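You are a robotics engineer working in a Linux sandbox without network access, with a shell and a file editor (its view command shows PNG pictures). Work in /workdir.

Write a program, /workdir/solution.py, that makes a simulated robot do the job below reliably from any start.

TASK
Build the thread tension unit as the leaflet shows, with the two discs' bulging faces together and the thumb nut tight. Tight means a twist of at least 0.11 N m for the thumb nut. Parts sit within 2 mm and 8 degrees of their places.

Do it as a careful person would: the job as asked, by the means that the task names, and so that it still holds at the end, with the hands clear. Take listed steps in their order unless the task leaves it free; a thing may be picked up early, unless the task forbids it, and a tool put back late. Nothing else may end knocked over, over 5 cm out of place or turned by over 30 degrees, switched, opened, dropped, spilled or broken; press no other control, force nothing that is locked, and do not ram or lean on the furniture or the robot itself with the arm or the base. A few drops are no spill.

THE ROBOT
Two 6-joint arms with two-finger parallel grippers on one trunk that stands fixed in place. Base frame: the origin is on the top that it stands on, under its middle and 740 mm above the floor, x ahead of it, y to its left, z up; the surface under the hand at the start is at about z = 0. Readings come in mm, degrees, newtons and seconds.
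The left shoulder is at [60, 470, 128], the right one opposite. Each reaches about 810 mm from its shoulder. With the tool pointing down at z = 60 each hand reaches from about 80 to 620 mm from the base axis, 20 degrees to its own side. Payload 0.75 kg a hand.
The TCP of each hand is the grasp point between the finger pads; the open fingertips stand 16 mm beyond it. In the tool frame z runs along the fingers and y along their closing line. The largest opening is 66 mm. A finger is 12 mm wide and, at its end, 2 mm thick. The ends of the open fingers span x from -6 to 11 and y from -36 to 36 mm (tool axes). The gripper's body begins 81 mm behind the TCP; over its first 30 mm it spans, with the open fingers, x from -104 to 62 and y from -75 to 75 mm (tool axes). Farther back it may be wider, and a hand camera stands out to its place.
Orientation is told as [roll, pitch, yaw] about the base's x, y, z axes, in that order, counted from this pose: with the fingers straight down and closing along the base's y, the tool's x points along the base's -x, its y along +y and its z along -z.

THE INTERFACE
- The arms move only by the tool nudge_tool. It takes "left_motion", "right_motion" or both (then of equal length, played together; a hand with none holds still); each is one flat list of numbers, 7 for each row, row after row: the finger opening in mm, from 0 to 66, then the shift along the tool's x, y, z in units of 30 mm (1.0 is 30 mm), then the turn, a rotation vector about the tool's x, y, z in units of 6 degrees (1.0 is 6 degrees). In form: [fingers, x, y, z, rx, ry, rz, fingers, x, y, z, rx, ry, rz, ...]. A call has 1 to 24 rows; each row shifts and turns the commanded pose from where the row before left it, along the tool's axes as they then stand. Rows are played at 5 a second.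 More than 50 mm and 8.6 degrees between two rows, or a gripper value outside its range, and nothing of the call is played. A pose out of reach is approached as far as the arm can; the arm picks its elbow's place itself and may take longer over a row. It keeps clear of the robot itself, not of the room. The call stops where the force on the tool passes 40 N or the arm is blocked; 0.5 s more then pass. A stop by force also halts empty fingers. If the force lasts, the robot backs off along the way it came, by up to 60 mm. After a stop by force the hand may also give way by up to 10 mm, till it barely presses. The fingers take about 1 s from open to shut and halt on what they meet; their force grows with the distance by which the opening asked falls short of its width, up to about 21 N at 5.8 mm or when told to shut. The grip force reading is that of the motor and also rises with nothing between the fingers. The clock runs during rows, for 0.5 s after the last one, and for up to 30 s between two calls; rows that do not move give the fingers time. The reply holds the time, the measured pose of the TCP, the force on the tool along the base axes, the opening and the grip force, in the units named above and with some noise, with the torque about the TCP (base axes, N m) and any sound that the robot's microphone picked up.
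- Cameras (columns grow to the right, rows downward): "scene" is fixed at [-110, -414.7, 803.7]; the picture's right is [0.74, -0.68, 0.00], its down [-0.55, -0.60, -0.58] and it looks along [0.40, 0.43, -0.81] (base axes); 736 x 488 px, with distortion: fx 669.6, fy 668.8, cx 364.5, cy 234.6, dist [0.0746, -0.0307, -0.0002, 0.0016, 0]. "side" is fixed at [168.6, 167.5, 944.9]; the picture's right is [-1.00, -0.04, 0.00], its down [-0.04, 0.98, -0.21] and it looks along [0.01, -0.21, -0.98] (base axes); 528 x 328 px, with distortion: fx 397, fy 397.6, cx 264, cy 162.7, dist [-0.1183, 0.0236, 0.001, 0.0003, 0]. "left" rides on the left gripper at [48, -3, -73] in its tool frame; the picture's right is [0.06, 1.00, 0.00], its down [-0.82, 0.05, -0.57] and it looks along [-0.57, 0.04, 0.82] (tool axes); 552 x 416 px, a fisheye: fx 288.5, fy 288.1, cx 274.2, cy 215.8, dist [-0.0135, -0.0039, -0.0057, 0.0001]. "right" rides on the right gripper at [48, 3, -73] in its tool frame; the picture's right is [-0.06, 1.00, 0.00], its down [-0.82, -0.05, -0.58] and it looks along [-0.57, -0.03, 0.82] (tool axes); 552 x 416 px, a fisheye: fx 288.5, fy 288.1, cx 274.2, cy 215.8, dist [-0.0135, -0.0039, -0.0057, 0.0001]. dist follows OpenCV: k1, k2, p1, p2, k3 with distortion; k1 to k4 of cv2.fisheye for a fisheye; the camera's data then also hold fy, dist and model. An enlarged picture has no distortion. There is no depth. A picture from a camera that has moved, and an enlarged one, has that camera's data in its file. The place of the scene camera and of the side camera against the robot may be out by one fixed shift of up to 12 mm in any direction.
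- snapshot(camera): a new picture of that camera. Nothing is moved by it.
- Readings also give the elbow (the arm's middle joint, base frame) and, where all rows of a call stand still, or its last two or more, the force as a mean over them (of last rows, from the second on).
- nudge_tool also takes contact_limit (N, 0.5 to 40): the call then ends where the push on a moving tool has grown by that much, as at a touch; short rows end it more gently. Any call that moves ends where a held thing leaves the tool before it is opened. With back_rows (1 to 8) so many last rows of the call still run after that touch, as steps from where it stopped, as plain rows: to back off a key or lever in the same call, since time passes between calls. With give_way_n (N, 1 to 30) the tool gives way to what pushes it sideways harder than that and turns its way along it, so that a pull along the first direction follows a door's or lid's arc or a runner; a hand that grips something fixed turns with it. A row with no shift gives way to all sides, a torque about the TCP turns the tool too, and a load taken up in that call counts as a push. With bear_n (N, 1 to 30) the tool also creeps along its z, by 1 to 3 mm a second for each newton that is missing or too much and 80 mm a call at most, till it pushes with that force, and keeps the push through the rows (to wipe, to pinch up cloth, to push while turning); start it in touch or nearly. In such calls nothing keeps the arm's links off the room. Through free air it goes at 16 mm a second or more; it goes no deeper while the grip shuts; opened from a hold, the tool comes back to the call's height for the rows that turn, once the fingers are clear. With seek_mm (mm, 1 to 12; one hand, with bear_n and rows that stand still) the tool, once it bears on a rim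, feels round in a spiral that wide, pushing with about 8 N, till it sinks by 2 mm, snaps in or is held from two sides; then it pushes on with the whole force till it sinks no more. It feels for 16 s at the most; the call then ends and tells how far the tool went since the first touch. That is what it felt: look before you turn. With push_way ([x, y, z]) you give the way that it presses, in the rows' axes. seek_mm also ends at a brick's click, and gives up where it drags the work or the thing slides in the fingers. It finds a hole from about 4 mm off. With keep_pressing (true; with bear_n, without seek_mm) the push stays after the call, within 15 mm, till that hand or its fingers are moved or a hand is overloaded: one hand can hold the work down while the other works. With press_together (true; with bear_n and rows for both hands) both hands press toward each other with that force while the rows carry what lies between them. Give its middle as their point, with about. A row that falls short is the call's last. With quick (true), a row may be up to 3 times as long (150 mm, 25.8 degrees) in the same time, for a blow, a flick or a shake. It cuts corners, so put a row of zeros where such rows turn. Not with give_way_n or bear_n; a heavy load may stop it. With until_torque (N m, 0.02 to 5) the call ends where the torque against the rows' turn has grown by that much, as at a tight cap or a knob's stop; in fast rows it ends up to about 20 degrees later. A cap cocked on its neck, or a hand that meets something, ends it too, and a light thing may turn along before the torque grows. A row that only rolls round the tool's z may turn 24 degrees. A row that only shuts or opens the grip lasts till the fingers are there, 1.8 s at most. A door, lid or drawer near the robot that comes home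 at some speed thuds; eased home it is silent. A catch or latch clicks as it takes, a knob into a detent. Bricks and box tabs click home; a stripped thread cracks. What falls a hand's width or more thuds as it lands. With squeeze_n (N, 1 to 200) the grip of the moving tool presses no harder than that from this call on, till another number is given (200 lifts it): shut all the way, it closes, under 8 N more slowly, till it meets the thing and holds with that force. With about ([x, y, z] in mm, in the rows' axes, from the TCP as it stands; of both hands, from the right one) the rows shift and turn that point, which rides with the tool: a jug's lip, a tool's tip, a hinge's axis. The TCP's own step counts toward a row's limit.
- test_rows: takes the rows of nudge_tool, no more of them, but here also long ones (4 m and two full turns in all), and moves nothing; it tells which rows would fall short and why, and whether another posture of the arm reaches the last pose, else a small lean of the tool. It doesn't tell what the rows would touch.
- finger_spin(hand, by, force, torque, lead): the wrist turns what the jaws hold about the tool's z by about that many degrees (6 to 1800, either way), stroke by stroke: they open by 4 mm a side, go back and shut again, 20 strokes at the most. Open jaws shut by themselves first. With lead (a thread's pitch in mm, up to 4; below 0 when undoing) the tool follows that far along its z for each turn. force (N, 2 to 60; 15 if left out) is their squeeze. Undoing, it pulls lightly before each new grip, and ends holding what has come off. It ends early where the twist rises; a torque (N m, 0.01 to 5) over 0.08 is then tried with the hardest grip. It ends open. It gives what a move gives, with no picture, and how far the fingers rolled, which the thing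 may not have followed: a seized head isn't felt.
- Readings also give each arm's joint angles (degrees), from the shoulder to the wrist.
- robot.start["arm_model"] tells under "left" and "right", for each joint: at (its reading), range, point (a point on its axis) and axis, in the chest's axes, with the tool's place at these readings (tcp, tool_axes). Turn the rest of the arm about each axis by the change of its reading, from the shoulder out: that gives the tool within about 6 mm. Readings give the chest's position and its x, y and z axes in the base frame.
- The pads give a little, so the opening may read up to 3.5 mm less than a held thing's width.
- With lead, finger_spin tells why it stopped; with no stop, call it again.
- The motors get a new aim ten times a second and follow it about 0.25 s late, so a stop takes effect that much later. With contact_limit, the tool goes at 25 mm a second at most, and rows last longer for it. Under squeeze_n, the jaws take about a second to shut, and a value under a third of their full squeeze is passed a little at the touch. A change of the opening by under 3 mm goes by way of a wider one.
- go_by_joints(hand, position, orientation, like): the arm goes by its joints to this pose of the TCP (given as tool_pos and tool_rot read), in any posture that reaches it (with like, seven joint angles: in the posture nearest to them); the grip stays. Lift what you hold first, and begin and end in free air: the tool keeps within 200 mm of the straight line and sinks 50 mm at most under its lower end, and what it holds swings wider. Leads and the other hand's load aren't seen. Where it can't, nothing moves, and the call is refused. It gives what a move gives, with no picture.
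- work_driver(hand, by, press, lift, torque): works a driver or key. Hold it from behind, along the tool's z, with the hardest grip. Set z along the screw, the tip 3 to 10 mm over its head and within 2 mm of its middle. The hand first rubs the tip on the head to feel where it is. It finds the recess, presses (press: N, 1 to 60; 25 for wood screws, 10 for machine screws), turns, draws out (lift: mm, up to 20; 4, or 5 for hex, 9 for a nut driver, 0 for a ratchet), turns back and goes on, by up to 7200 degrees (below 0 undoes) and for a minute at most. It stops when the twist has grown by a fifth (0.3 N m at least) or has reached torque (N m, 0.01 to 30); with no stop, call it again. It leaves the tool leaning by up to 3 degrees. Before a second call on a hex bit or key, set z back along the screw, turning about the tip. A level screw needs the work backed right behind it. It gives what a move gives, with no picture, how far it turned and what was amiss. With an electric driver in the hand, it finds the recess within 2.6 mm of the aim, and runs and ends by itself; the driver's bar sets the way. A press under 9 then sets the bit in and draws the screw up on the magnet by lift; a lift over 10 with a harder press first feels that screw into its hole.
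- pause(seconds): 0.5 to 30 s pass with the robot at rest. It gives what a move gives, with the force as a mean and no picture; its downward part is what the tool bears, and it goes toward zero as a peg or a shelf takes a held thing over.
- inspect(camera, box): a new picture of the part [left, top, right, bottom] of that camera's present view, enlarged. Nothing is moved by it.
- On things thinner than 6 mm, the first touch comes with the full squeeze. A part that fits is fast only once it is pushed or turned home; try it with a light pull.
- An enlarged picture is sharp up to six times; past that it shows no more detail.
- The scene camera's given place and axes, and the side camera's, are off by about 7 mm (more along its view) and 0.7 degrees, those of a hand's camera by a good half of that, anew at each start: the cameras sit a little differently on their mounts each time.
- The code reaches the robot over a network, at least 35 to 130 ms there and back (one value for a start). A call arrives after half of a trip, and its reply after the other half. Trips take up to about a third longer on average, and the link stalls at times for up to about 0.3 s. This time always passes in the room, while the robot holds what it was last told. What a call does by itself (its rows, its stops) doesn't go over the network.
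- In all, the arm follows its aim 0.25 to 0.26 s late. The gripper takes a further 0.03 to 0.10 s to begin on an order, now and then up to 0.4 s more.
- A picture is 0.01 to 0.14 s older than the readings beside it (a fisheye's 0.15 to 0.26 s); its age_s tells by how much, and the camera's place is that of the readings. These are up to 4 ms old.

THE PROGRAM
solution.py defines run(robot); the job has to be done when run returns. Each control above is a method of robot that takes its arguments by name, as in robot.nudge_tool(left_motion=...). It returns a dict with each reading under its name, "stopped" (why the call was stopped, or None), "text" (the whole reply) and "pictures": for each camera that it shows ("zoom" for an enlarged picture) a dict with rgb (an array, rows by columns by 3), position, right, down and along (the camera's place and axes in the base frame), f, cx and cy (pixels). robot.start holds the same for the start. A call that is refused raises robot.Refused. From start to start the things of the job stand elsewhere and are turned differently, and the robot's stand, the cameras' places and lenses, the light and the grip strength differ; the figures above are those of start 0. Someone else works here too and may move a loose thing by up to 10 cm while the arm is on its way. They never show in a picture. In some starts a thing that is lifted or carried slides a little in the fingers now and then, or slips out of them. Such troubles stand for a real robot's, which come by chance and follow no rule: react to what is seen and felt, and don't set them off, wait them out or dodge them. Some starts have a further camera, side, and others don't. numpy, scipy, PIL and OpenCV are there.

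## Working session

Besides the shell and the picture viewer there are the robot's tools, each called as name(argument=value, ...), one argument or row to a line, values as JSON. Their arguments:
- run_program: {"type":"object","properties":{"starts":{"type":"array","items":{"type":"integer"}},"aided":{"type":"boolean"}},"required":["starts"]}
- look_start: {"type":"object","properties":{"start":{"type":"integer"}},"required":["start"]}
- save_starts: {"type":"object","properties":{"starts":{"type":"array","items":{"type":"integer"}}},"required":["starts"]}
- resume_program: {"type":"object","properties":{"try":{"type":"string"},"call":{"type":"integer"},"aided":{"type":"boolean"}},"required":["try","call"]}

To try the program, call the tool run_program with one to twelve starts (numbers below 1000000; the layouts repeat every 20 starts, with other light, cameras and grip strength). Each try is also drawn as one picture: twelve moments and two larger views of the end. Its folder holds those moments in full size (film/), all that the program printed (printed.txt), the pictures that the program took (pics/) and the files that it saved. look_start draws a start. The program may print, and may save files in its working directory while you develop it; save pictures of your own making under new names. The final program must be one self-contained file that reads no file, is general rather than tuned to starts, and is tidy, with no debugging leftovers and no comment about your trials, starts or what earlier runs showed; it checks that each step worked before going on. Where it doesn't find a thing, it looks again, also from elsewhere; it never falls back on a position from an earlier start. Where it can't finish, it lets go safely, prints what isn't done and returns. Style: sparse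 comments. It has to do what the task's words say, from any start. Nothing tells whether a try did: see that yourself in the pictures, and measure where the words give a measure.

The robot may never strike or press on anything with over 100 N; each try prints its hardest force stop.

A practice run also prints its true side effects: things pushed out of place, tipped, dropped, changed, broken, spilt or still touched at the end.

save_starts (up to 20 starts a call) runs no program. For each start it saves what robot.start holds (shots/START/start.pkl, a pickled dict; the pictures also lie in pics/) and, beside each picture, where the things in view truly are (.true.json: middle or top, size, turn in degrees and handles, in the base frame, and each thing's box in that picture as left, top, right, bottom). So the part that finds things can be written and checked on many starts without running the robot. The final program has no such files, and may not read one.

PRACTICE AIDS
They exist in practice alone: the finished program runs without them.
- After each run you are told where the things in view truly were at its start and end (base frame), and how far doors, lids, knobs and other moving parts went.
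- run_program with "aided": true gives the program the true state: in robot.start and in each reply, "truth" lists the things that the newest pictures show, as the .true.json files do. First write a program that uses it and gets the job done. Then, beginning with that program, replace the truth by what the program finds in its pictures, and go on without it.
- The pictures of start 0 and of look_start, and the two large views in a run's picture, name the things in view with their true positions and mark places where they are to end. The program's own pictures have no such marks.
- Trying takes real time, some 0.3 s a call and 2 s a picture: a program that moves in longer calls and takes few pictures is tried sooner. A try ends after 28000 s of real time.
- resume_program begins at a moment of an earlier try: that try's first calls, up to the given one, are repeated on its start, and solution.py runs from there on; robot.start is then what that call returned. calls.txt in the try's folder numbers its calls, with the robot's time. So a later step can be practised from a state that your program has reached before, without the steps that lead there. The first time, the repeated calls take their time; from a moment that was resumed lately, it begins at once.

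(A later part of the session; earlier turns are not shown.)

```bash
cd /workdir && wc -l src/*.py solution.py
```

```text
   389 src/10_views.py
   246 src/20_arm.py
   202 src/30_parts.py
    80 src/40_room.py
   158 src/50_search.py
   183 src/60_job.py
   414 src/70_build.py
  1684 solution.py
  3356 total
```

```bash
cd /workdir && cat src/70_build.py
```

```text
# ---------------------------------------------------------------- the job

TIGHT, TWISTS = .11, (.1, .115, .13, .14, .15, .15, .16)
SWING, LEANS, ATTEMPTS = 125, (-38, 47), 8
# The points of the tool that are set on a part's middle: the pads' middle, and near the wrist's axis for spinning.
PADS, AXLE = TIPS - EX * .7, np.array([.6, 0, TIPS[2]])


def turning_tips(part, place, R):
    """Where leaning fingertips go to hold a part by its widest band."""
    band = place @ (UP * (4. if part is SPRING else np.mean([z for _, z in part.hull])))
    return band + R[:, 2] * min(4., (band[2] - support_at(band) - 5 * abs(R[2, 0])) / -R[2, 2])


class Job(Workplace):
    def __init__(self, robot):
        super().__init__(robot)
        self.carrier, self.held, self.held_share = None, None, 1.
        self.misses, self.on_stud, self.twist = 0, False, 0.
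        self.mishaps = (Trouble, robot.Refused, ValueError, cv2.error)

    # ------------------------------------------------------------ taking and putting down

    def hover(self, arm, part, R):
        """Holds the open hand over a part and gives a close-up of it."""
        place = self.places[part]
        middle = middle_of(part, place)
        top = middle + UP * (middle[2] - underside(part, place))
        self.visit(arm, tool_with(PADS, top + UP * 12, R), opening_for(part, 11))
        return arm.close_up()

    def settle(self, arm, view, part, fit):
        """Notes a part's place. It rests on its support, so a small gap is the hand's own error."""
        place, gap = at_rest(view, part, fit)
        error = UP * np.clip(gap, -6, 6)
        arm.correct(arm.pose.moved(-error))
        self.places[part] = place.moved(-error)

    def recognise(self, arm, view, part):
        """Makes sure of a part in a close-up and measures its place."""
        guess, search, least = Pose(self.places[part].p), 12, .58
        found = [s for s in find_parts(view, (guess.p[:2] - 22, guess.p[:2] + 22), self.holder)
                 if s.part is kind_of(part) and norm((s.place - guess.p)[:2]) < 25]
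        if found:
            guess, search, least = Pose(max(found, key=first).place), 6, .45
            if part is SPRING:
                earlier = self.sightings[part]
                R = spring_attitude([(view, guess.p + UP * 9), (earlier.view, earlier.place + UP * 9)])
                guess = Pose(guess.p + UP * 9 - R[:, 2] * 9, R)
        fit = fit_part(view, part, guess, search, 3., 5. if lies(guess) else .6)
        if fit.share < least or (part in BULGE and BULGE[part] * bulge_of(view, fit.pose) < 0):
            self.refuted.append((part, self.sightings[part].place))
            raise Trouble("the %s is not where it was seen" % part.name)
        self.settle(arm, view, part, fit)

    def grasp(self, arm, part, tips, R):
        """Grips a part and lifts it. Where the fingertips must go down to its support, they feel for that."""
        floor = support_at(tips) + 5 * abs(R[2, 0])
        feel = tips[2] < floor + 1
        pose = tool_with(AXLE if part is NUT else PADS, np.r_[tips[:2], floor - 4] if feel else tips, R)
        roomy = self.clearance(pose.moved(UP * 4 * feel), opening_for(part, 11), part) > 8
        opening, allowed = opening_for(part, 11 if roomy else 7), np.array([.7 if part is NUT else 1.2, 1.5, .8])
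        self.failed_grips.append(pose)
        for attempt in range(8):
            miss = arm.land(pose, opening, learn=0. if feel else .7, blocked=4.)
            if miss[2] > 4 + 6 * feel and attempt:
                raise Trouble("something is in the way at the " + part.name)
            if miss[2] < 10 if feel else np.all(np.abs(miss @ R) < allowed + .1 * attempt):
                break
        if feel:
            arm.slide(arm.pose)
        self.carrier, self.held, self.held_share = arm, arm.pose.inv() @ self.places.pop(part), .83
        self.on_stud = False
        arm.set_fingers(0)
        self.check_grip(part)
        arm.slide(arm.pose.moved(UP * 20))
        self.check_grip(part)
        self.failed_grips.pop()

    def grips(self, part):
        return abs(self.carrier.opening + 1.5 - 2 * radius_of(part)) < 3.2

    def check_grip(self, part):
        if not self.grips(part):
            raise Trouble("the %s is not in the fingers" % part.name)

    def pick(self, part):
        """Takes a part up so that it can go on to the stud, if need be by way of another place."""
        for _ in range(5):
            arm, R, onward = self.plan(part, self.places[part].p + UP * part.grip)
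            self.recognise(arm, self.hover(arm, part, R), part)
            if lies(self.places[part]):
                self.stand_up(part)
                continue
            self.grasp(arm, part, self.places[part].p + UP * (part.grip + .6), R)
            if onward:
                return
            self.set_down(part, lean_of(arm.pose))
        raise Trouble("the %s could not be taken up" % part.name)

    def turning_grip(self, part, place):
        """The arm, attitude and last lean by which a part is turned farthest towards upright, and how far that is."""
        tilt, options = tilt_of(place.R[:, 2]), []
        ways = ((1, LEANS[0]), (1, LEANS[0] + 8), (-1, LEANS[1]), (-1, LEANS[1] - 8), (1, 0), (-1, 0))
        for arm in self.arms:
            for yaw in range(0, 360, 20) if tilt > 165 else [heading(place.R[:, 2])]:
                for sense, lean in ways:
                    R = attitude(yaw + 90 - 90 * sense, lean)
                    last = np.clip(lean + sense * tilt, *LEANS) if lean or tilt < 65 else 0
                    score = self.rate(arm, tool_with(PADS, turning_tips(part, place, R), R), opening_for(part), part)
                    options.append((score + .3 * abs(last - lean), arm, R, last, abs(last - lean)))
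        score, *grip = max(options, key=first)
        return grip if score > -np.inf else [None] * 4

    def stand_up(self, part):
        """Grips a lying part with the hand leaning one way and sets it down leaning the other.

        A part that is upside down takes two such turns. Where there is no room, it is only laid in a better place.
        """
        arm, R, last_lean, _ = self.turning_grip(part, self.places[part])
        if arm is None:
            raise Trouble("no hand can get at the lying " + part.name)
        view = self.hover(arm, part, R)
        fit = fit_part(view, part, self.places[part], 12, 2., 5.)
        if fit.share < .4:
            raise Trouble("the %s is not where it was seen" % part.name)
        self.settle(arm, view, part, fit)
        self.grasp(arm, part, turning_tips(part, self.places[part], R), R)
        self.set_down(part, last_lean)

    def free_place(self, part, lean):
        """A place on the mat and an attitude of the hand that leave the held part well set for what comes next."""
        arm, options = self.carrier, []
        for x, y in grid(np.arange(-80., 121, 40), np.arange(-240., 241, 40)):
            spot = np.array([x, y, MAT_Z])
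            others = [norm(spot - place.p) for place in self.places.values()]
            if min(gap_to_holder(spot, self.holder), *norm(spot[:2] - PEGS), *others) > 45:
                for roll in range(-150, 151, 30):
                    R = attitude(arm.bearing(spot) + roll, lean)
                    score = self.rate(arm, tool_with(TIPS, spot + UP * 5, R), opening_for(part))
                    options.append((score - abs(roll) / 25 - norm(spot - arm.pose.p) / 100, spot, R))
        options = [option[1:] for option in sorted(options, key=first, reverse=True) if option[0] > -np.inf]
        for spot, R in options[:150]:
            place = resting(part, spot, R @ self.held.R)
            if self.turning_grip(part, place)[3] if lies(place) else self.plan(part, spot + UP * part.grip)[2]:
                return spot, R
        if not options:
            raise Trouble("there is no free place for the " + part.name)
        return options[0]

    def set_down(self, part, lean):
        arm = self.carrier
        spot, R = self.free_place(part, lean)
        self.visit(arm, tool_with(middle_of(part, self.held), spot + UP * (radius_of(part) + 20), R))
        self.see_held(arm.close_up(), part, 4)
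        arm.slide(arm.pose.moved(-UP * (underside(part, arm.pose @ self.held) - MAT_Z + 4)), step=2.)
        place = arm.pose @ self.held
        foot = np.r_[middle_of(part, place)[:2], MAT_Z]
        self.places[part] = resting(part, foot, place.R)
        self.let_go(opening_for(part), 40)
        self.sightings[part] = Sighting(1., part, foot, arm.close_up())

    def let_go(self, opening, rise):
        arm, self.carrier = self.carrier, None
        arm.set_fingers(opening)
        arm.rise(rise)

    # ------------------------------------------------------------ on to the stud

    def see_held(self, view, part, search):
        self.check_grip(part)
        arm = self.carrier
        guess = arm.pose @ self.held
        fit, doubt = fit_part(view, part, guess, search, 1.5), 2.
        if fit.share < self.held_share - (.1 if search > 2 else .17):
            other = fit_tilted(view, part, guess, arm.pose)
            # A small tilt may only seem to fit better, most of all with the spring's uneven outline.
            tilted = tilt_of(guess.R.T @ other.pose.R[:, 2]) > (14 if part is SPRING else 70 / radius_of(part))
            if other.share > fit.share + (.07 if tilted else .15) and (tilted or part is not SPRING or fit.share < .5):
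                fit, doubt = other, 5.
        if fit.share < .4:
            raise Trouble("the %s is not seen in the fingers" % part.name)
        self.held, self.held_share = arm.pose.inv() @ weighed(view, part, fit, guess.p[2], doubt), fit.share

    def see_holder(self, arm, views, doubt, reaches):
        if not self.sight_holder(arm, views, doubt, reaches):
            raise Trouble("the holder is not where it was seen")

    def off_stud(self):
        return self.carrier.pose @ self.held.p - self.stud_tip()

    def stud_tip(self):
        """Where to aim. Depth is what the camera judges worst, so after a miss that is varied."""
        ahead = turn(UP * self.carrier.bearing(self.holder.p)) @ EX
        return self.holder.p + UP * STUD_TOP + ahead * (0, 1.2, -1.2)[self.misses % 3]

    def over_stud(self, height, roll):
        """The pose of the tool that holds the part upright over the stud's tip."""
        R = attitude(self.carrier.bearing(self.holder.p) + roll)
        axis = R @ self.held.R[:, 2]
        R = turn_between(axis, UP) @ R if tilt_of(axis) > 3 else R
        return tool_with(self.held.p, self.stud_tip() + UP * height, R)

    def align(self, part, roll):
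        arm = self.carrier
        self.visit(arm, self.over_stud(14, roll))
        wide, near = arm.lens.seen_from(arm.pose @ arm.camera), arm.close_up()
        self.see_held(near, part, 4)
        self.see_holder(arm, [wide, near], 5., (30, 20, 12, 6, 4, 2))
        for attempt in range(30):
            miss, allowed = arm.land(self.over_stud(2.8, roll), learn=.7 if attempt < 3 else .35), .55 + .03 * attempt
            if norm(miss[:2]) < allowed + .2:
                near = arm.close_up()
                self.see_held(near, part, 1.5)
                if not self.sight_holder(arm, [near], 1., (8, 5, 3, 2)):
                    self.see_holder(arm, [arm.picture(), near], 2., (12, 6, 4, 2))
                if norm(self.off_stud()[:2]) < allowed:
                    return
        raise Trouble("the %s could not be lined up with the stud" % part.name)

    def put_over(self, part, depth):
        arm = self.carrier
        for _ in range(3):
            arm.dip(self.off_stud()[2] + depth)
            self.see_held(arm.close_up(), part, 3)
            if norm(self.off_stud()[:2]) > (3.8 if part is SPRING else 2.5):
                break
            if self.off_stud()[2] < 1.5 - depth:
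                return
        self.misses += 1
        raise Trouble("the %s did not go over the stud" % part.name)

    def thread(self, part):
        arm = self.carrier
        self.align(part, 0)
        self.put_over(part, 14 if part is DIAL else 6)
        R = self.over_stud(0, 0).R
        tips = TIPS + grid([-5., 5.], [-radius_of(part) - 6, radius_of(part) + 6], [0.])
        low = max(part.seat + .8, part.ledge + 1.5 - ((tips - self.held.p) @ R[2]).min())
        arm.slide(tool_with(self.held.p, self.holder.p + UP * low, R))
        self.let_go(opening_for(part), max(15., STUD_TOP + 12 - (arm.pose @ TIPS)[2]))
        self.on_stud = True
        for roll in (70, -20, None):
            if self.is_seated(arm, part):
                return
            if roll is not None:
                arm = self.look_again(part, roll)
        raise Trouble("the %s is not seated on the stud" % part.name)

    def look_again(self, part, roll):
        """Brings an upright hand over the stud. A spring may stand on the cup's rim, so it is centred on the way."""
        def pose_for(arm, z):
            return tool_with(PADS, self.holder.p + UP * z, attitude(arm.bearing(self.holder.p) + roll))

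        arm = max(self.arms, key=lambda a: a.spare_reach(pose_for(a, TRAVEL_Z)))
        above = pose_for(arm, STUD_TOP + 10)
        self.visit(arm, above, 40)
        if self.sight_holder(arm, [arm.close_up()], 3., (20, 12, 6, 4, 2)) and part is SPRING:
            arm.land(pose_for(arm, part.ledge + 5))
            arm.set_fingers(2 * radius_of(part) - 2)
            arm.set_fingers(40)
            arm.slide(above, step=12.)
        return arm

    def is_seated(self, arm, part):
        view = arm.close_up()
        self.sight_holder(arm, [view], 2., (12, 6, 4, 2))
        seat = self.holder.moved(UP * part.seat)
        view = view.seen_from(seat.inv() @ arm.pose @ arm.camera)
        if part is SPRING:
            def blue(*heights):
                X = np.vstack([circle(6, z, 36, None, 1., view.pose.p, (30, 70)).X for z in heights])
                return blueness(view, sample(view.image, view.project(X)[None])).mean()
            return blue(*np.arange(11, 16, .5)) > .3 and blue(*np.arange(28, 33, .5)) < .58
        fit = fit_part(view, part, Pose(), 2.5, 1.)
        return fit.share > .58 and norm(fit.pose.p[:2]) < 3 and abs(fit.pose.p[2]) < 3.5

    # ------------------------------------------------------------ the thumb nut

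    def see_nut(self, arm, nut):
        view = arm.close_up()
        fit = fit_part(view, NUT, Pose(nut), 6, 1.)
        if fit.share < .35 or not NUT.seat - 4 < fit.pose.p[2] < STUD_TOP + 2:
            raise Trouble("the thumb nut is not on the stud")
        nut = weighed(view, NUT, fit, nut[2], 2.5).p
        self.holder.p[:2] = nut[:2]
        return nut

    def regrip(self, arm, nut, pads):
        """Sets the open fingers round the nut, unless they are there already."""
        R, tips = attitude(heading(-arm.pose.R[:, 0])), nut + UP * 5.5
        for attempt in range(10):
            miss = arm.pose @ pads - tips
            if norm(miss[:2]) < .7 + .06 * attempt and abs(miss[2]) < 1.3:
                return
            arm.land(tool_with(pads, tips, R), 40, learn=.5)

    def spin(self, arm, wait):
        """A long stroke about the wrist's axis; tells whether the nut turned freely."""
        arm.aim = arm.aim.moved(-UP * .5)
        free = arm.roll(arm.wrist + SWING, 0, wait, until_torque=.08)
        arm.roll(arm.wrist - SWING, 32, 2)
        return free

    def wrench(self, arm, twist):
        """A short stroke with the nut in the middle of the pads; tells whether the nut took the twist."""
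        arm.roll(4, 32, 0)
        arm.play([], 0, rest=6)
        centre = PADS * (1, 1, 0)
        stroke = [arm.aim @ Pose(centre - turn(UP * a) @ centre, turn(UP * a)) for a in range(3, 37, 3)]
        taken = not arm.play(stroke, rest=0, until_torque=twist) and "torque" in arm.stopped
        arm.roll(arm.wrist - SWING, 32, 2)
        return taken

    def screw_on(self):
        """Runs the nut down and tightens it step by step; gives the twist that it took."""
        arm = self.carrier
        if arm is None:
            arm = self.look_again(NUT, SWING)
            nut = self.see_nut(arm, self.holder.p + UP * (NUT.seat + 3))
        else:
            self.align(NUT, SWING)
            arm.dip(self.off_stud()[2] + 5)
            nut, self.carrier, self.on_stud = self.holder.p + UP * (STUD_TOP - 4), None, True
            self.spin(arm, 0)
        firm, taken, slips = False, [0.], 0
        for _ in range(40):
            nut = self.see_nut(arm, nut)
            if firm and nut[2] < NUT.seat + 2:
                self.regrip(arm, nut, PADS)
                twist = TWISTS[len(taken) - 1]
                if self.wrench(arm, twist):
                    taken.append(twist)
                else:
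                    firm, slips = len(taken) > 1, slips + 1
                patience = 1 if taken[-1] > 1.25 * TIGHT else 5 if taken[-1] > TIGHT else 10
                if len(taken) > len(TWISTS) or slips > patience:
                    break
            else:
                self.regrip(arm, nut, AXLE)
                firm = not self.spin(arm, 4)
                nut = nut - UP * .7 * (not firm)
        arm.rise(30)
        return taken[-1]

    # ------------------------------------------------------------ all of it

    def mount(self, part):
        if self.carrier is None and part not in self.places:
            self.survey([part] if self.sightings else self.loose)
        if part in self.places and not (self.on_stud and self.sightings[part].score < .6):
            self.pick(part)
        elif self.carrier is None and not self.on_stud:
            self.refuted = []
            raise Trouble("the %s is not to be seen" % part.name)
        if part is NUT:
            self.twist = self.screw_on()
        elif self.on_stud:
            print("The %s went over the stud and lies nowhere else, but its seat is not clear to see." % part.name)
        else:
            self.thread(part)

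    def recover(self, part):
        """Draws the hands back, keeping a part that is still held, and forgets what may have moved."""
        if self.carrier is not None and not self.grips(part):
            self.carrier = None
        for arm in self.arms:
            arm.lag = np.clip(arm.lag, -1.5, 1.5)
            if not arm.parked:
                if arm is not self.carrier:
                    arm.set_fingers(max(arm.opening, opening_for(part)))
                arm.rise(raised(arm.pose).p[2] - arm.pose.p[2])
        self.places.pop(part, None)
        if self.carrier is not None:
            self.survey([])

    def build(self):
        for part in PARTS:
            self.misses, self.on_stud = 0, False
            for attempt in range(ATTEMPTS):
                try:
                    if attempt:
                        self.recover(part)
                    self.mount(part)
                    break
                except self.mishaps as mishap:
                    if attempt == ATTEMPTS - 1:
                        raise
                    print("Once more, as %s." % mishap)
            self.loose.remove(part)
            self.places.pop(part, None)

    def leave(self):
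        if self.carrier is not None and self.grips(self.loose[0]):
            self.set_down(self.loose[0], lean_of(self.carrier.pose))
        for arm in self.arms:
            if not arm.parked:
                arm.set_fingers(max(arm.opening, 40))
                self.park(arm)


def run(robot):
    job = Job(robot)
    for step in (job.build, job.leave):
        try:
            step()
        except job.mishaps as mishap:
            print("Stopped, as %s." % mishap)
    if job.loose:
        print("Not done: %s." % ", ".join("fitting the " + part.name for part in job.loose))
    elif job.twist < TIGHT:
        print("Not done: all parts are on, but the thumb nut is not tight.")
    else:
        print("The unit is built, and the thumb nut took a twist of %.3f N m." % job.twist)
```

```bash
cd /workdir && cat src/30_parts.py src/50_search.py
```

```text
# ---------------------------------------------------------------- parts

# Heights count from a part's underside. hull: its outline as (radius, height), from below. rings: further edges.
# face: the edges of a plain top face (a negative radius for its hole). grip: where the fingertips hold it.
# seat: its height on the stud. ledge: what the fingertips must stay above there. peg: its height on a peg.
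# under: the edges of its lower face.
Part = namedtuple("Part", "name hull rings face grip seat ledge peg under", defaults=((),))
LOWER_DISC = Part("lower disc", ((14., 0.), (14., .8)), ((3.4, 3.),), (), -3.3, 46., 46., 8.)
UPPER_DISC = Part("upper disc", ((14., 2.2), (14., 3.)), ((13.2, 3.), (3.4, .8)), (), -1.4, 49., 47., 8.)
CUP = Part("spring cup", ((12., .4), (12., 8.6)), ((10.6, 9.), (3.4, 2.)), (), 3., 51.7, 52., 5., ((-3.4, 0.),))
SPRING = Part("spring", ((8., .6), (7.9, 5.), (7.2, 11.), (5.77, 17.2)), (), (), 1., 54., 59.5, 0.)
WASHER = Part("stop washer", ((8.92, 0.), (8.92, 2.)), ((3.7, 2.),), (), -2.7, 72., 64., 8.)
DIAL = Part("dial", ((15.8, 0.), (15.8, 13.6)), (), (), 5., 66., 62., 0., ((-13., 0.),))
NUT = Part("thumb nut", ((8.8, 3.5), (8.8, 12.3)), (), ((8.15, 13.), (-3.7, 13.)), 4., 80., 80., 0., ((6.6, 0.), (-3.7, 0.)))
PARTS = (LOWER_DISC, UPPER_DISC, CUP, SPRING, WASHER, DIAL, NUT)
BULGE = {LOWER_DISC: 1, UPPER_DISC: -1}
SPRING_LYING, FLIPPED = 103., TOOL_DOWN


def radius_of(part):
    return max(r for r, _ in part.hull)


def height_of(part):
    return max(z for _, z in part.hull + part.rings + part.face)


def opening_for(part, room=7.):
    return 2 * (radius_of(part) + room)


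def kind_of(part):
    return LOWER_DISC if part is UPPER_DISC else part


def lies(place):
    return tilt_of(place.R[:, 2]) > 45


def middle_of(part, place):
    return place @ (UP * height_of(part) / 2)


def underside(part, place):
    return min((place @ circle(r, z, 24, None).X)[:, 2].min() for r, z in part.hull + ((3., 0.), (3., height_of(part))))


def lying(part, yaw):
    return turn(UP * yaw) @ turn(EY * (SPRING_LYING if part is SPRING else 90))


def resting(part, foot, R):
    """The place of a part that has settled from that attitude, with its middle over the foot."""
    tilt = tilt_of(R[:, 2])
    R = np.eye(3) if tilt < 45 else FLIPPED if tilt > 135 else lying(part, heading(R[:, 2]))
    place = Pose(foot - R[:, 2] * height_of(part) / 2, R)
    return place.moved(UP * (foot[2] - underside(part, place)))


def part_outline(part):
    def model(eye, view):
        finder, weight, hull = edge(), .3 if part.face else 1., np.array(part.hull)
        # Each band of the hull faces the eye up to some angle to either side; the outline runs between the bands.
        curves, limits = [], [180. * (eye[2] < hull[0, 1])]
        for (r, z), (next_r, next_z) in zip(hull, hull[1:]):
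            cosine = (r - (r - next_r) / (next_z - z) * (eye[2] - z)) / (norm(eye[:2]) + 1e-6)
            limits.append(np.degrees(np.arccos(np.clip(cosine, -1, 1))))
            for side in (1, -1) if next_z - z > 3 and 5 < limits[-1] < 175 else ():
                O = turn(UP * (heading(eye) + side * limits[-1])) @ EX
                curves.append(line(O * r + UP * z, O * next_r + UP * next_z, int((next_z - z) / 2), O, finder, weight))
        limits.append(180. * (eye[2] > hull[-1, 1]))
        for k, (r, z) in enumerate(hull):
            arc = circle(r, z, int(5 * r), finder, weight, eye, sorted(limits[k:k + 2]))
            curves.append(arc._replace(O=arc.O + UP * np.sign(z - hull[:, 1].mean()) * (k in (0, len(hull) - 1))))
        if eye[2] > height_of(part):
            curves += [circle(r, z, int(4 * r) + 12, finder) for r, z in part.rings]
        for r, z in part.face if eye[2] > height_of(part) else part.under if eye[2] < 0 else ():
            curves.append(circle(r, z, int(5 * abs(r)) + 12, edge(innermost=True)))
        return [c for c in curves if len(c.X)]
    return model


def differs(view, inner, outer):
    d = norm(inner - outer)
    return d / (d + 20)


def fit_part(view, part, guess, search, depth_doubt=2., tilt_doubt=.6):
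    """Fits a part's outline, seeking it up to search (mm) across the line of sight."""
    local = view.seen_from(guess.inv() @ view.pose)
    ray = unit(UP * height_of(part) / 2 - local.pose.p)
    side = unit(np.cross(ray, local.pose.R[:, 1]))
    axes = np.array([side, np.cross(ray, side), ray])
    curves = part_outline(part)(local.pose.p, view)
    span = np.arange(-search, search + .01, .5)
    shift = best_shift(local, curves, grid(span, span, depth_doubt * np.array([-1.5, 0, 1.5])) @ axes, differs)
    fine = np.arange(-.5, .51, .25)
    shift = best_shift(local, curves, shift + grid(fine, fine, depth_doubt * np.linspace(-1, 1, 5)) @ axes, differs)
    return fit_pose([view], part_outline(part), guess @ Pose(shift), np.repeat([3, tilt_doubt], 3), (5, 4, 3, 3))


def fit_tilted(view, part, guess, tool):
    """Fits a part that may have tilted in the fingers."""
    pivot, fits = middle_of(part, guess), []
    for side, tip in grid([0., -10., 10.], np.arange(-32., 33, 8)):
        R = turn(tool.R @ (side, tip, 0))
        fits.append(fit_part(view, part, Pose(pivot + R @ (guess.p - pivot), R @ guess.R), 5, 2.5, 4.))
    best = max(fits, key=lambda fit: fit.share - norm(turn_of(fit.pose.R @ guess.R.T)) / 400)
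    return fit_part(view, part, best.pose, 1, 1., 3.)


def along_sight(view, part, place, z):
    """The place at another height at which a part would look the same."""
    ray = place + UP * height_of(part) * .7 - view.pose.p
    return place + ray * (z - place[2]) / ray[2]


def weighed(view, part, fit, z, doubt):
    """A part's size in the picture tells its height only roughly; this weighs that against a known height."""
    trust = doubt ** 2 / (doubt ** 2 + (3 if part is SPRING else 180 / radius_of(part) ** 2) ** 2)
    return Pose(along_sight(view, part, fit.pose.p, z + trust * (fit.pose.p[2] - z)), fit.pose.R)


def bulge_of(view, guess):
    """How surely a disc bulges up (to 1) or down (to -1): its hole lies above or below its rim."""
    return hole_share(view, LOWER_DISC, guess) - hole_share(view, UPPER_DISC, guess)


def hole_share(view, disc, guess):
    local = view.seen_from(fit_part(view, disc, guess, 6, 3.).pose.inv() @ view.pose)
    X, edges, normals, weights = match_edges(local, [circle(*disc.rings[-1], 60, edge(), 1., local.pose.p, (0, 80))], 5)
    return np.sum(weights * np.exp(-((local.project(X) - edges) * normals).sum(1) ** 2 / 2)) / max(len(X), 1)


def blueness(view, colour):
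    tint = chroma(colour) - view.mat
    return ramp(tint[..., 1] - tint[..., 0], .18, .3) * ramp(view.brightness(colour), -1.7, -1.3)


def spring_attitude(sights):
    """Whether the spring stands or which way it lies, from its blue patch in some (view, middle) pairs."""
    attitudes = [np.eye(3)] + [lying(SPRING, yaw) for yaw in range(0, 360, 10)]
    body = np.vstack([circle(r, z, 24, None).X for r, z in SPRING.hull]) - UP * 9
    misfit = np.zeros(len(attitudes))
    for view, middle in sights:
        axes, cells = across(middle - view.pose.p), grid(*2 * [np.arange(-22., 22, .4)])
        uv = view.project(middle + cells @ axes).reshape(110, 110, 2)
        colour = sample(cv2.GaussianBlur(view.image, (0, 0), 1), uv)
        blue = cv2.morphologyEx((blueness(view, colour) > .5).astype(np.uint8), cv2.MORPH_OPEN, np.ones((2, 2)))
        _, labels = cv2.connectedComponents(cv2.morphologyEx(blue, cv2.MORPH_CLOSE, np.ones((7, 7))))
        labels = labels.ravel()
        if not labels.any():
            continue
        patch = cells[labels == np.bincount(labels[labels > 0]).argmax()]
        ways = circle(1, 0, 36, None).X[:, :2]
        for k, R in enumerate(attitudes):
            # How much farther the patch reaches than the body, each way; a shift and a common margin are let pass.
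            extra = (patch @ ways.T).max(0) - (body @ R.T @ axes.T @ ways.T).max(0)
            misfit[k] += np.std(extra - ways @ (extra @ ways) / 18) ** 2
    # Seen end on, a lying spring looks much like a standing one, so the commoner case gets the benefit.
    misfit[0] -= .12 * len(sights)
    return attitudes[misfit.argmin()]


def digits_agree(view, place):
    """1 if the dial's face towards the camera has digits or none as that place would have it, else -1."""
    upper = (place.inv() @ view.pose.p)[2] > 7
    ring = view.project(place @ circle(11.5, 14 * upper, 200, None).X)
    light = view.brightness(sample(view.image, ring[None]))[0]
    return 1 if (np.mean(light - gaussian_filter1d(light, 6, mode="wrap") > .25) > .06) == upper else -1


def match_silhouettes(view, part, foot):
    """For each way in which a part can rest near the foot: how well it covers what stands out there, and its place."""
    middle = foot + UP * height_of(part) / 2
    axes, cells = across(middle - view.pose.p), grid(*2 * [np.arange(-40., 40, .5)]).reshape(160, 160, 2)
    colour = sample(cv2.GaussianBlur(view.image, (0, 0), 1.5), view.project(middle + cells @ axes))
    tint, light, ground = chroma(colour), view.brightness(colour), np.abs(norm(cells) - 27) < 5
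    tint, light = tint - np.median(tint[ground], 0), light - np.median(light[ground])
    vote = 2 * np.maximum(ramp(norm(tint), .03, .08), ramp(np.abs(light + .15), .6, .9)).astype(np.float32) - 1
    body = np.vstack([circle(r, z, 24, None).X for r, z in part.hull + part.under + part.face])
    for R in [np.eye(3), FLIPPED] + [lying(part, yaw) for yaw in range(0, 360, 15)]:
        place = resting(part, foot, R)
        rays = place @ body - view.pose.p
        points = unit(rays) @ axes.T * norm(middle - view.pose.p)
        corners = cv2.convexHull(np.round(2 * (points - points.mean(0))[:, ::-1] + 50).astype(np.int32))
        shape = cv2.fillConvexPoly(np.zeros((101, 101), np.float32), corners, 1)
        shape = 2 * shape - cv2.dilate(shape, np.ones((9, 9)))
        score = cv2.matchTemplate(vote, shape, cv2.TM_CCORR) / np.abs(shape).sum()
        shift = (np.array(np.unravel_index(score.argmax(), score.shape)) - 30) / 2 - points.mean(0)
        yield score.max(), Pose(along_sight(view, part, place.p + shift @ axes, place.p[2]), R)


def place_of_fallen(view, part, foot):
    """The place of a part that may lie on its side or upside down."""
    matches, options = list(match_silhouettes(view, part, foot)), []
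    for k, (cover, place) in enumerate(matches):
        if k < 2 or cover > max(map(first, matches)) - .04:
            fit = fit_part(view, part, place, 2, 1., .6 if k < 2 else 4.)
            marks = digits_agree(view, fit.pose) if part is DIAL else 0
            options.append((2 * cover + fit.share + .1 * marks + (.08, .05, 0)[min(k, 2)], fit.pose))
    return max(options, key=first)[1]
# ---------------------------------------------------------------- searching

Sighting = namedtuple("Sighting", "score part place view bulge", defaults=(0.,))
LOOKOUTS = [np.array([x, y, 150.]) for x, y in ((-30, 110), (-30, 280), (-150, 240), (90, 200), (-130, 80),
                                                (-30, -110), (-30, -280), (-150, -240), (90, -200), (-130, -80))]


def level(pose):
    return Pose([*pose.p[:2], 0.], turn(UP * heading(pose.R[:, 0])))


def top_view(view, xs, ys, z, frame=Pose()):
    """The picture laid on a level plane, and which of its cells are in view."""
    uv = view.project(frame @ grid(xs, ys, [z])).reshape(len(xs), len(ys), 2)
    return sample(view.image, uv), view.shows(uv)


def find_board(view):
    """The board's pose in the frame of a view that shows most of it."""
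    step, best = 4., (-np.inf, None)
    xs, ys = np.arange(-100., 700, step), np.arange(-640., 640, step)
    for yaw in np.arange(-40., 41, 2):
        frame = Pose(R=turn(UP * yaw))
        colour, seen = top_view(view, xs, ys, MAT_Z, frame)
        light = view.brightness(colour)
        vote = seen * np.where(view.off_mat(colour) < .07, light > -.5, -.5 * (light > .2))
        score = cv2.boxFilter(vote, -1, (int(2 * MAT_HALF[1] / step), int(2 * MAT_HALF[0] / step)), borderType=0)
        i, j = np.unravel_index(score.argmax(), score.shape)
        if score[i, j] > best[0]:
            best = score[i, j], frame @ Pose([xs[i] - MAT_CENTRE[0], ys[j] - MAT_CENTRE[1], 0])
    return fit_pose([view], mat_outline, best[1], [30, 30, 30, 2, 2, 3], (24, 20, 14, 10, 6, 4, 2))


def search_area():
    """The places on the table and the board where a part may lie."""
    X = grid(np.arange(-270., 271, 15), np.arange(-420., 421, 15), [0.])
    X[:, 2] = support_at(X)
    return X[gap_to_leaflet(X) > 0]


def tiles(view, places):
    """Overlapping boxes of a view that together show those of the places that it sees well."""
    ray = places - view.pose.p
    uv = view.project(places)
    good = view.shows(uv, 2) & (-ray[:, 2] > .5 * norm(ray))
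    if not good.any():
        return []
    side = min(view.f[0] * 260 / np.median(norm(ray[good])), view.size.min() - 1)
    uv, boxes, inner = uv[good], [], .4 * side
    corners = grid(*(np.linspace(0, n - 1 - side, 24) for n in view.size))
    at_border = np.c_[corners < 1, corners > view.size - 2 - side]
    low = corners + side / 2 - inner - side * at_border[:, :2]
    high = corners + side / 2 + inner + side * at_border[:, 2:]
    covers = np.all((uv >= low[:, None]) & (uv <= high[:, None]), -1)
    while covers.any():
        # The hardest place to cover goes first, which keeps the boxes few.
        options = covers.sum(0)
        able = covers[:, np.where(options > 0, options, np.inf).argmin()]
        k = (covers.sum(1) * able).argmax()
        if covers[k].sum() > 3:
            boxes.append((covers[k].sum(), [int(x) for x in (*corners[k], *(corners[k] + side))]))
        covers = covers & ~covers[k]
    return [box for _, box in sorted(boxes, reverse=True)]


def around(image, r, n=12):
    """The image shifted n ways, so that each cell gets the values on a circle round it."""
    a = np.arange(n) * 2 * np.pi / n
    return np.stack([np.roll(image, (-round(r * np.cos(t)), -round(r * np.sin(t))), (0, 1)) for t in a])


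def ring_mean(image, inner, outer):
    r = norm(grid(*2 * [np.arange(-int(outer), int(outer) + 1)])).reshape(2 * int(outer) + 1, -1)
    kernel = ((r >= inner) & (r <= outer)).astype(np.float32)
    return cv2.filter2D(image.astype(np.float32), -1, kernel / kernel.sum())


def likeness(view, colour):
    """For a top view with a cell to the mm: how much each cell looks like the middle of a part's top."""
    tint, light = chroma(colour) - view.mat, view.brightness(colour)
    red, blue = tint[..., 0], tint[..., 1]
    lit = ramp(light, -1.7, -1.3)
    steel = lit * ramp(red, .04, .08) * ramp(red, .3, .22) * ramp(np.abs(blue - .02), .2, .13)

    def spot(image, inner, outer, clear):
        return ring_mean(image, inner, outer) * (1 - ramp(ring_mean(image, clear, clear + 6), .15, .6))

    rim = norm(around(np.dstack([4 * tint, light]), 11.5, 16) - around(np.dstack([4 * tint, light]), 16.5, 16))
    black = ring_mean(light, 4, 7)
    digits = around(light, 11.5, 30) - black
    dial = (ring_mean(ramp(light, .05, -.25) * ramp(red, .03, .07) * ramp(blue, -.1, -.03), 4, 7)
            * ramp(digits.reshape(6, 5, *light.shape).max(1), .2, .6).prod(0) * ramp(np.sort(digits, 0)[7], .7, .4)
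            * ramp(np.abs(around(light, 6) - black).mean(0), .3, .15))
    face = around(light, 6)
    nut = (ring_mean(steel, 4.5, 7) * ramp(face.min(0) - ring_mean(light, 0, 1.5), .1, .7) * ramp(face.std(0), .3, .12)
           * ramp(face.mean(0), -.9, -.55) * ramp(cv2.dilate(dial, np.ones((9, 9))), .6, .2))
    disc = (ring_mean(steel, 6, 12) * np.mean(ramp(rim, .15, .45), 0) ** 2 * ramp(ring_mean(light, 6, 12), -.5, -.2)
            * ramp(cv2.dilate(dial, np.ones((15, 15))), .6, .2))
    return {LOWER_DISC: disc * (1 - ramp(ring_mean(steel, 17, 21), .5, 1.5)), DIAL: dial, NUT: nut,
            CUP: spot(lit * ramp(blue, -.45, -.65) * ramp(red, .85, .7), 4, 11, 18),
            WASHER: spot(lit * ramp(red, .45, .65) * ramp(blue, -.45, -.3), 4, 8.5, 13),
            SPRING: spot(blueness(view, colour), 0, 8, 17)}


def find_parts(view, area, holder):
    """What a view shows of the parts within an area (low and high corner)."""
    xs, ys = (np.arange(low - 25, high + 25, .5) for low, high in zip(*area))
    colour, seen = top_view(view, xs[:len(xs) // 2 * 2], ys[:len(ys) // 2 * 2], 20.)
    colour = cv2.resize(colour, None, fx=.5, fy=.5, interpolation=cv2.INTER_AREA)
    seen = cv2.erode(seen[::2, ::2].astype(np.uint8), np.ones((33, 33)), borderValue=0)
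    stud = view.on_plane(view.project(holder @ grid([0.], [0.], np.arange(FLANGE_Z, STUD_TOP + 12, 4))), 20.)
    found = []
    for part, score in likeness(view, colour).items():
        score = cv2.GaussianBlur(score.astype(np.float32), (0, 0), .7) * seen
        for i, j in np.argwhere((score > .25) & (score == cv2.dilate(score, np.ones((21, 21))))):
            X = np.array([xs[2 * i] + .25, ys[2 * j] + .25, 20.])
            place = rests_for(view, part, X - UP * height_of(part) * (1 if part in (DIAL, NUT) else .5))[0]
            if norm(stud - X).min() > 17 and gap_to_leaflet(place) > 0:
                outline = 1. if part is SPRING else ramp(fit_part(view, part, Pose(place), 3, 1.).share, .25, .6)
                found.append(Sighting(score[i, j] * outline, part, place, view))
    return [s._replace(bulge=bulge_of(view, Pose(s.place))) if s.part in BULGE else s for s in found if s.score > .4]


def allot(parts, sightings, refuted):
    """Gives each part its best sighting, the surest first."""
    options, chosen = [], {}
    for part in parts:
        for s in sightings:
            if s.part is kind_of(part) and not any(p is part and norm(place - s.place) < 10 for p, place in refuted):
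                bulge = max((o.bulge for o in sightings if norm((o.place - s.place)[:2]) < 14), key=abs)
                options.append((s.score + .3 * bulge * BULGE.get(part, 0), part, s))
    for _, part, s in sorted(options, key=first, reverse=True):
        if part not in chosen and all(norm((s.place - o.place)[:2]) > 14 for o in chosen.values()):
            chosen[part] = s
    return chosen


def area_of(view, places):
    X = places[view.shows(view.project(places), 0)]
    return X.min(0)[:2] - 10, X.max(0)[:2] + 10


def find_holder(view):
    """The holder's pose, from the top of its block, in a view of the whole board."""
    step, best = 2., (-np.inf, None)
    span = np.arange(-200., 200, step)
    for yaw in np.arange(-90., 90, 6):
        frame = Pose(R=turn(UP * yaw))
        colour, seen = top_view(view, span, span, BLOCK_Z[1] - 6, frame)
        tint = chroma(colour) - view.mat
        block = seen * ramp(tint[..., 1] - tint[..., 0], .03, .1) * ramp(tint[..., 1], .08, .13)
        inner, outer = (cv2.boxFilter(block, -1, (int(BLOCK_HALF[1] + k), int(BLOCK_HALF[0] + k)), normalize=False,
                                      borderType=0) for k in (2, 22))
        score = 2 * inner - outer
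        i, j = np.unravel_index(score.argmax(), score.shape)
        if score[i, j] > best[0]:
            best = score[i, j], frame @ Pose([span[i], span[j], 0])
    return best[1] if best[0] > .3 * np.prod(BLOCK_HALF) else None
```

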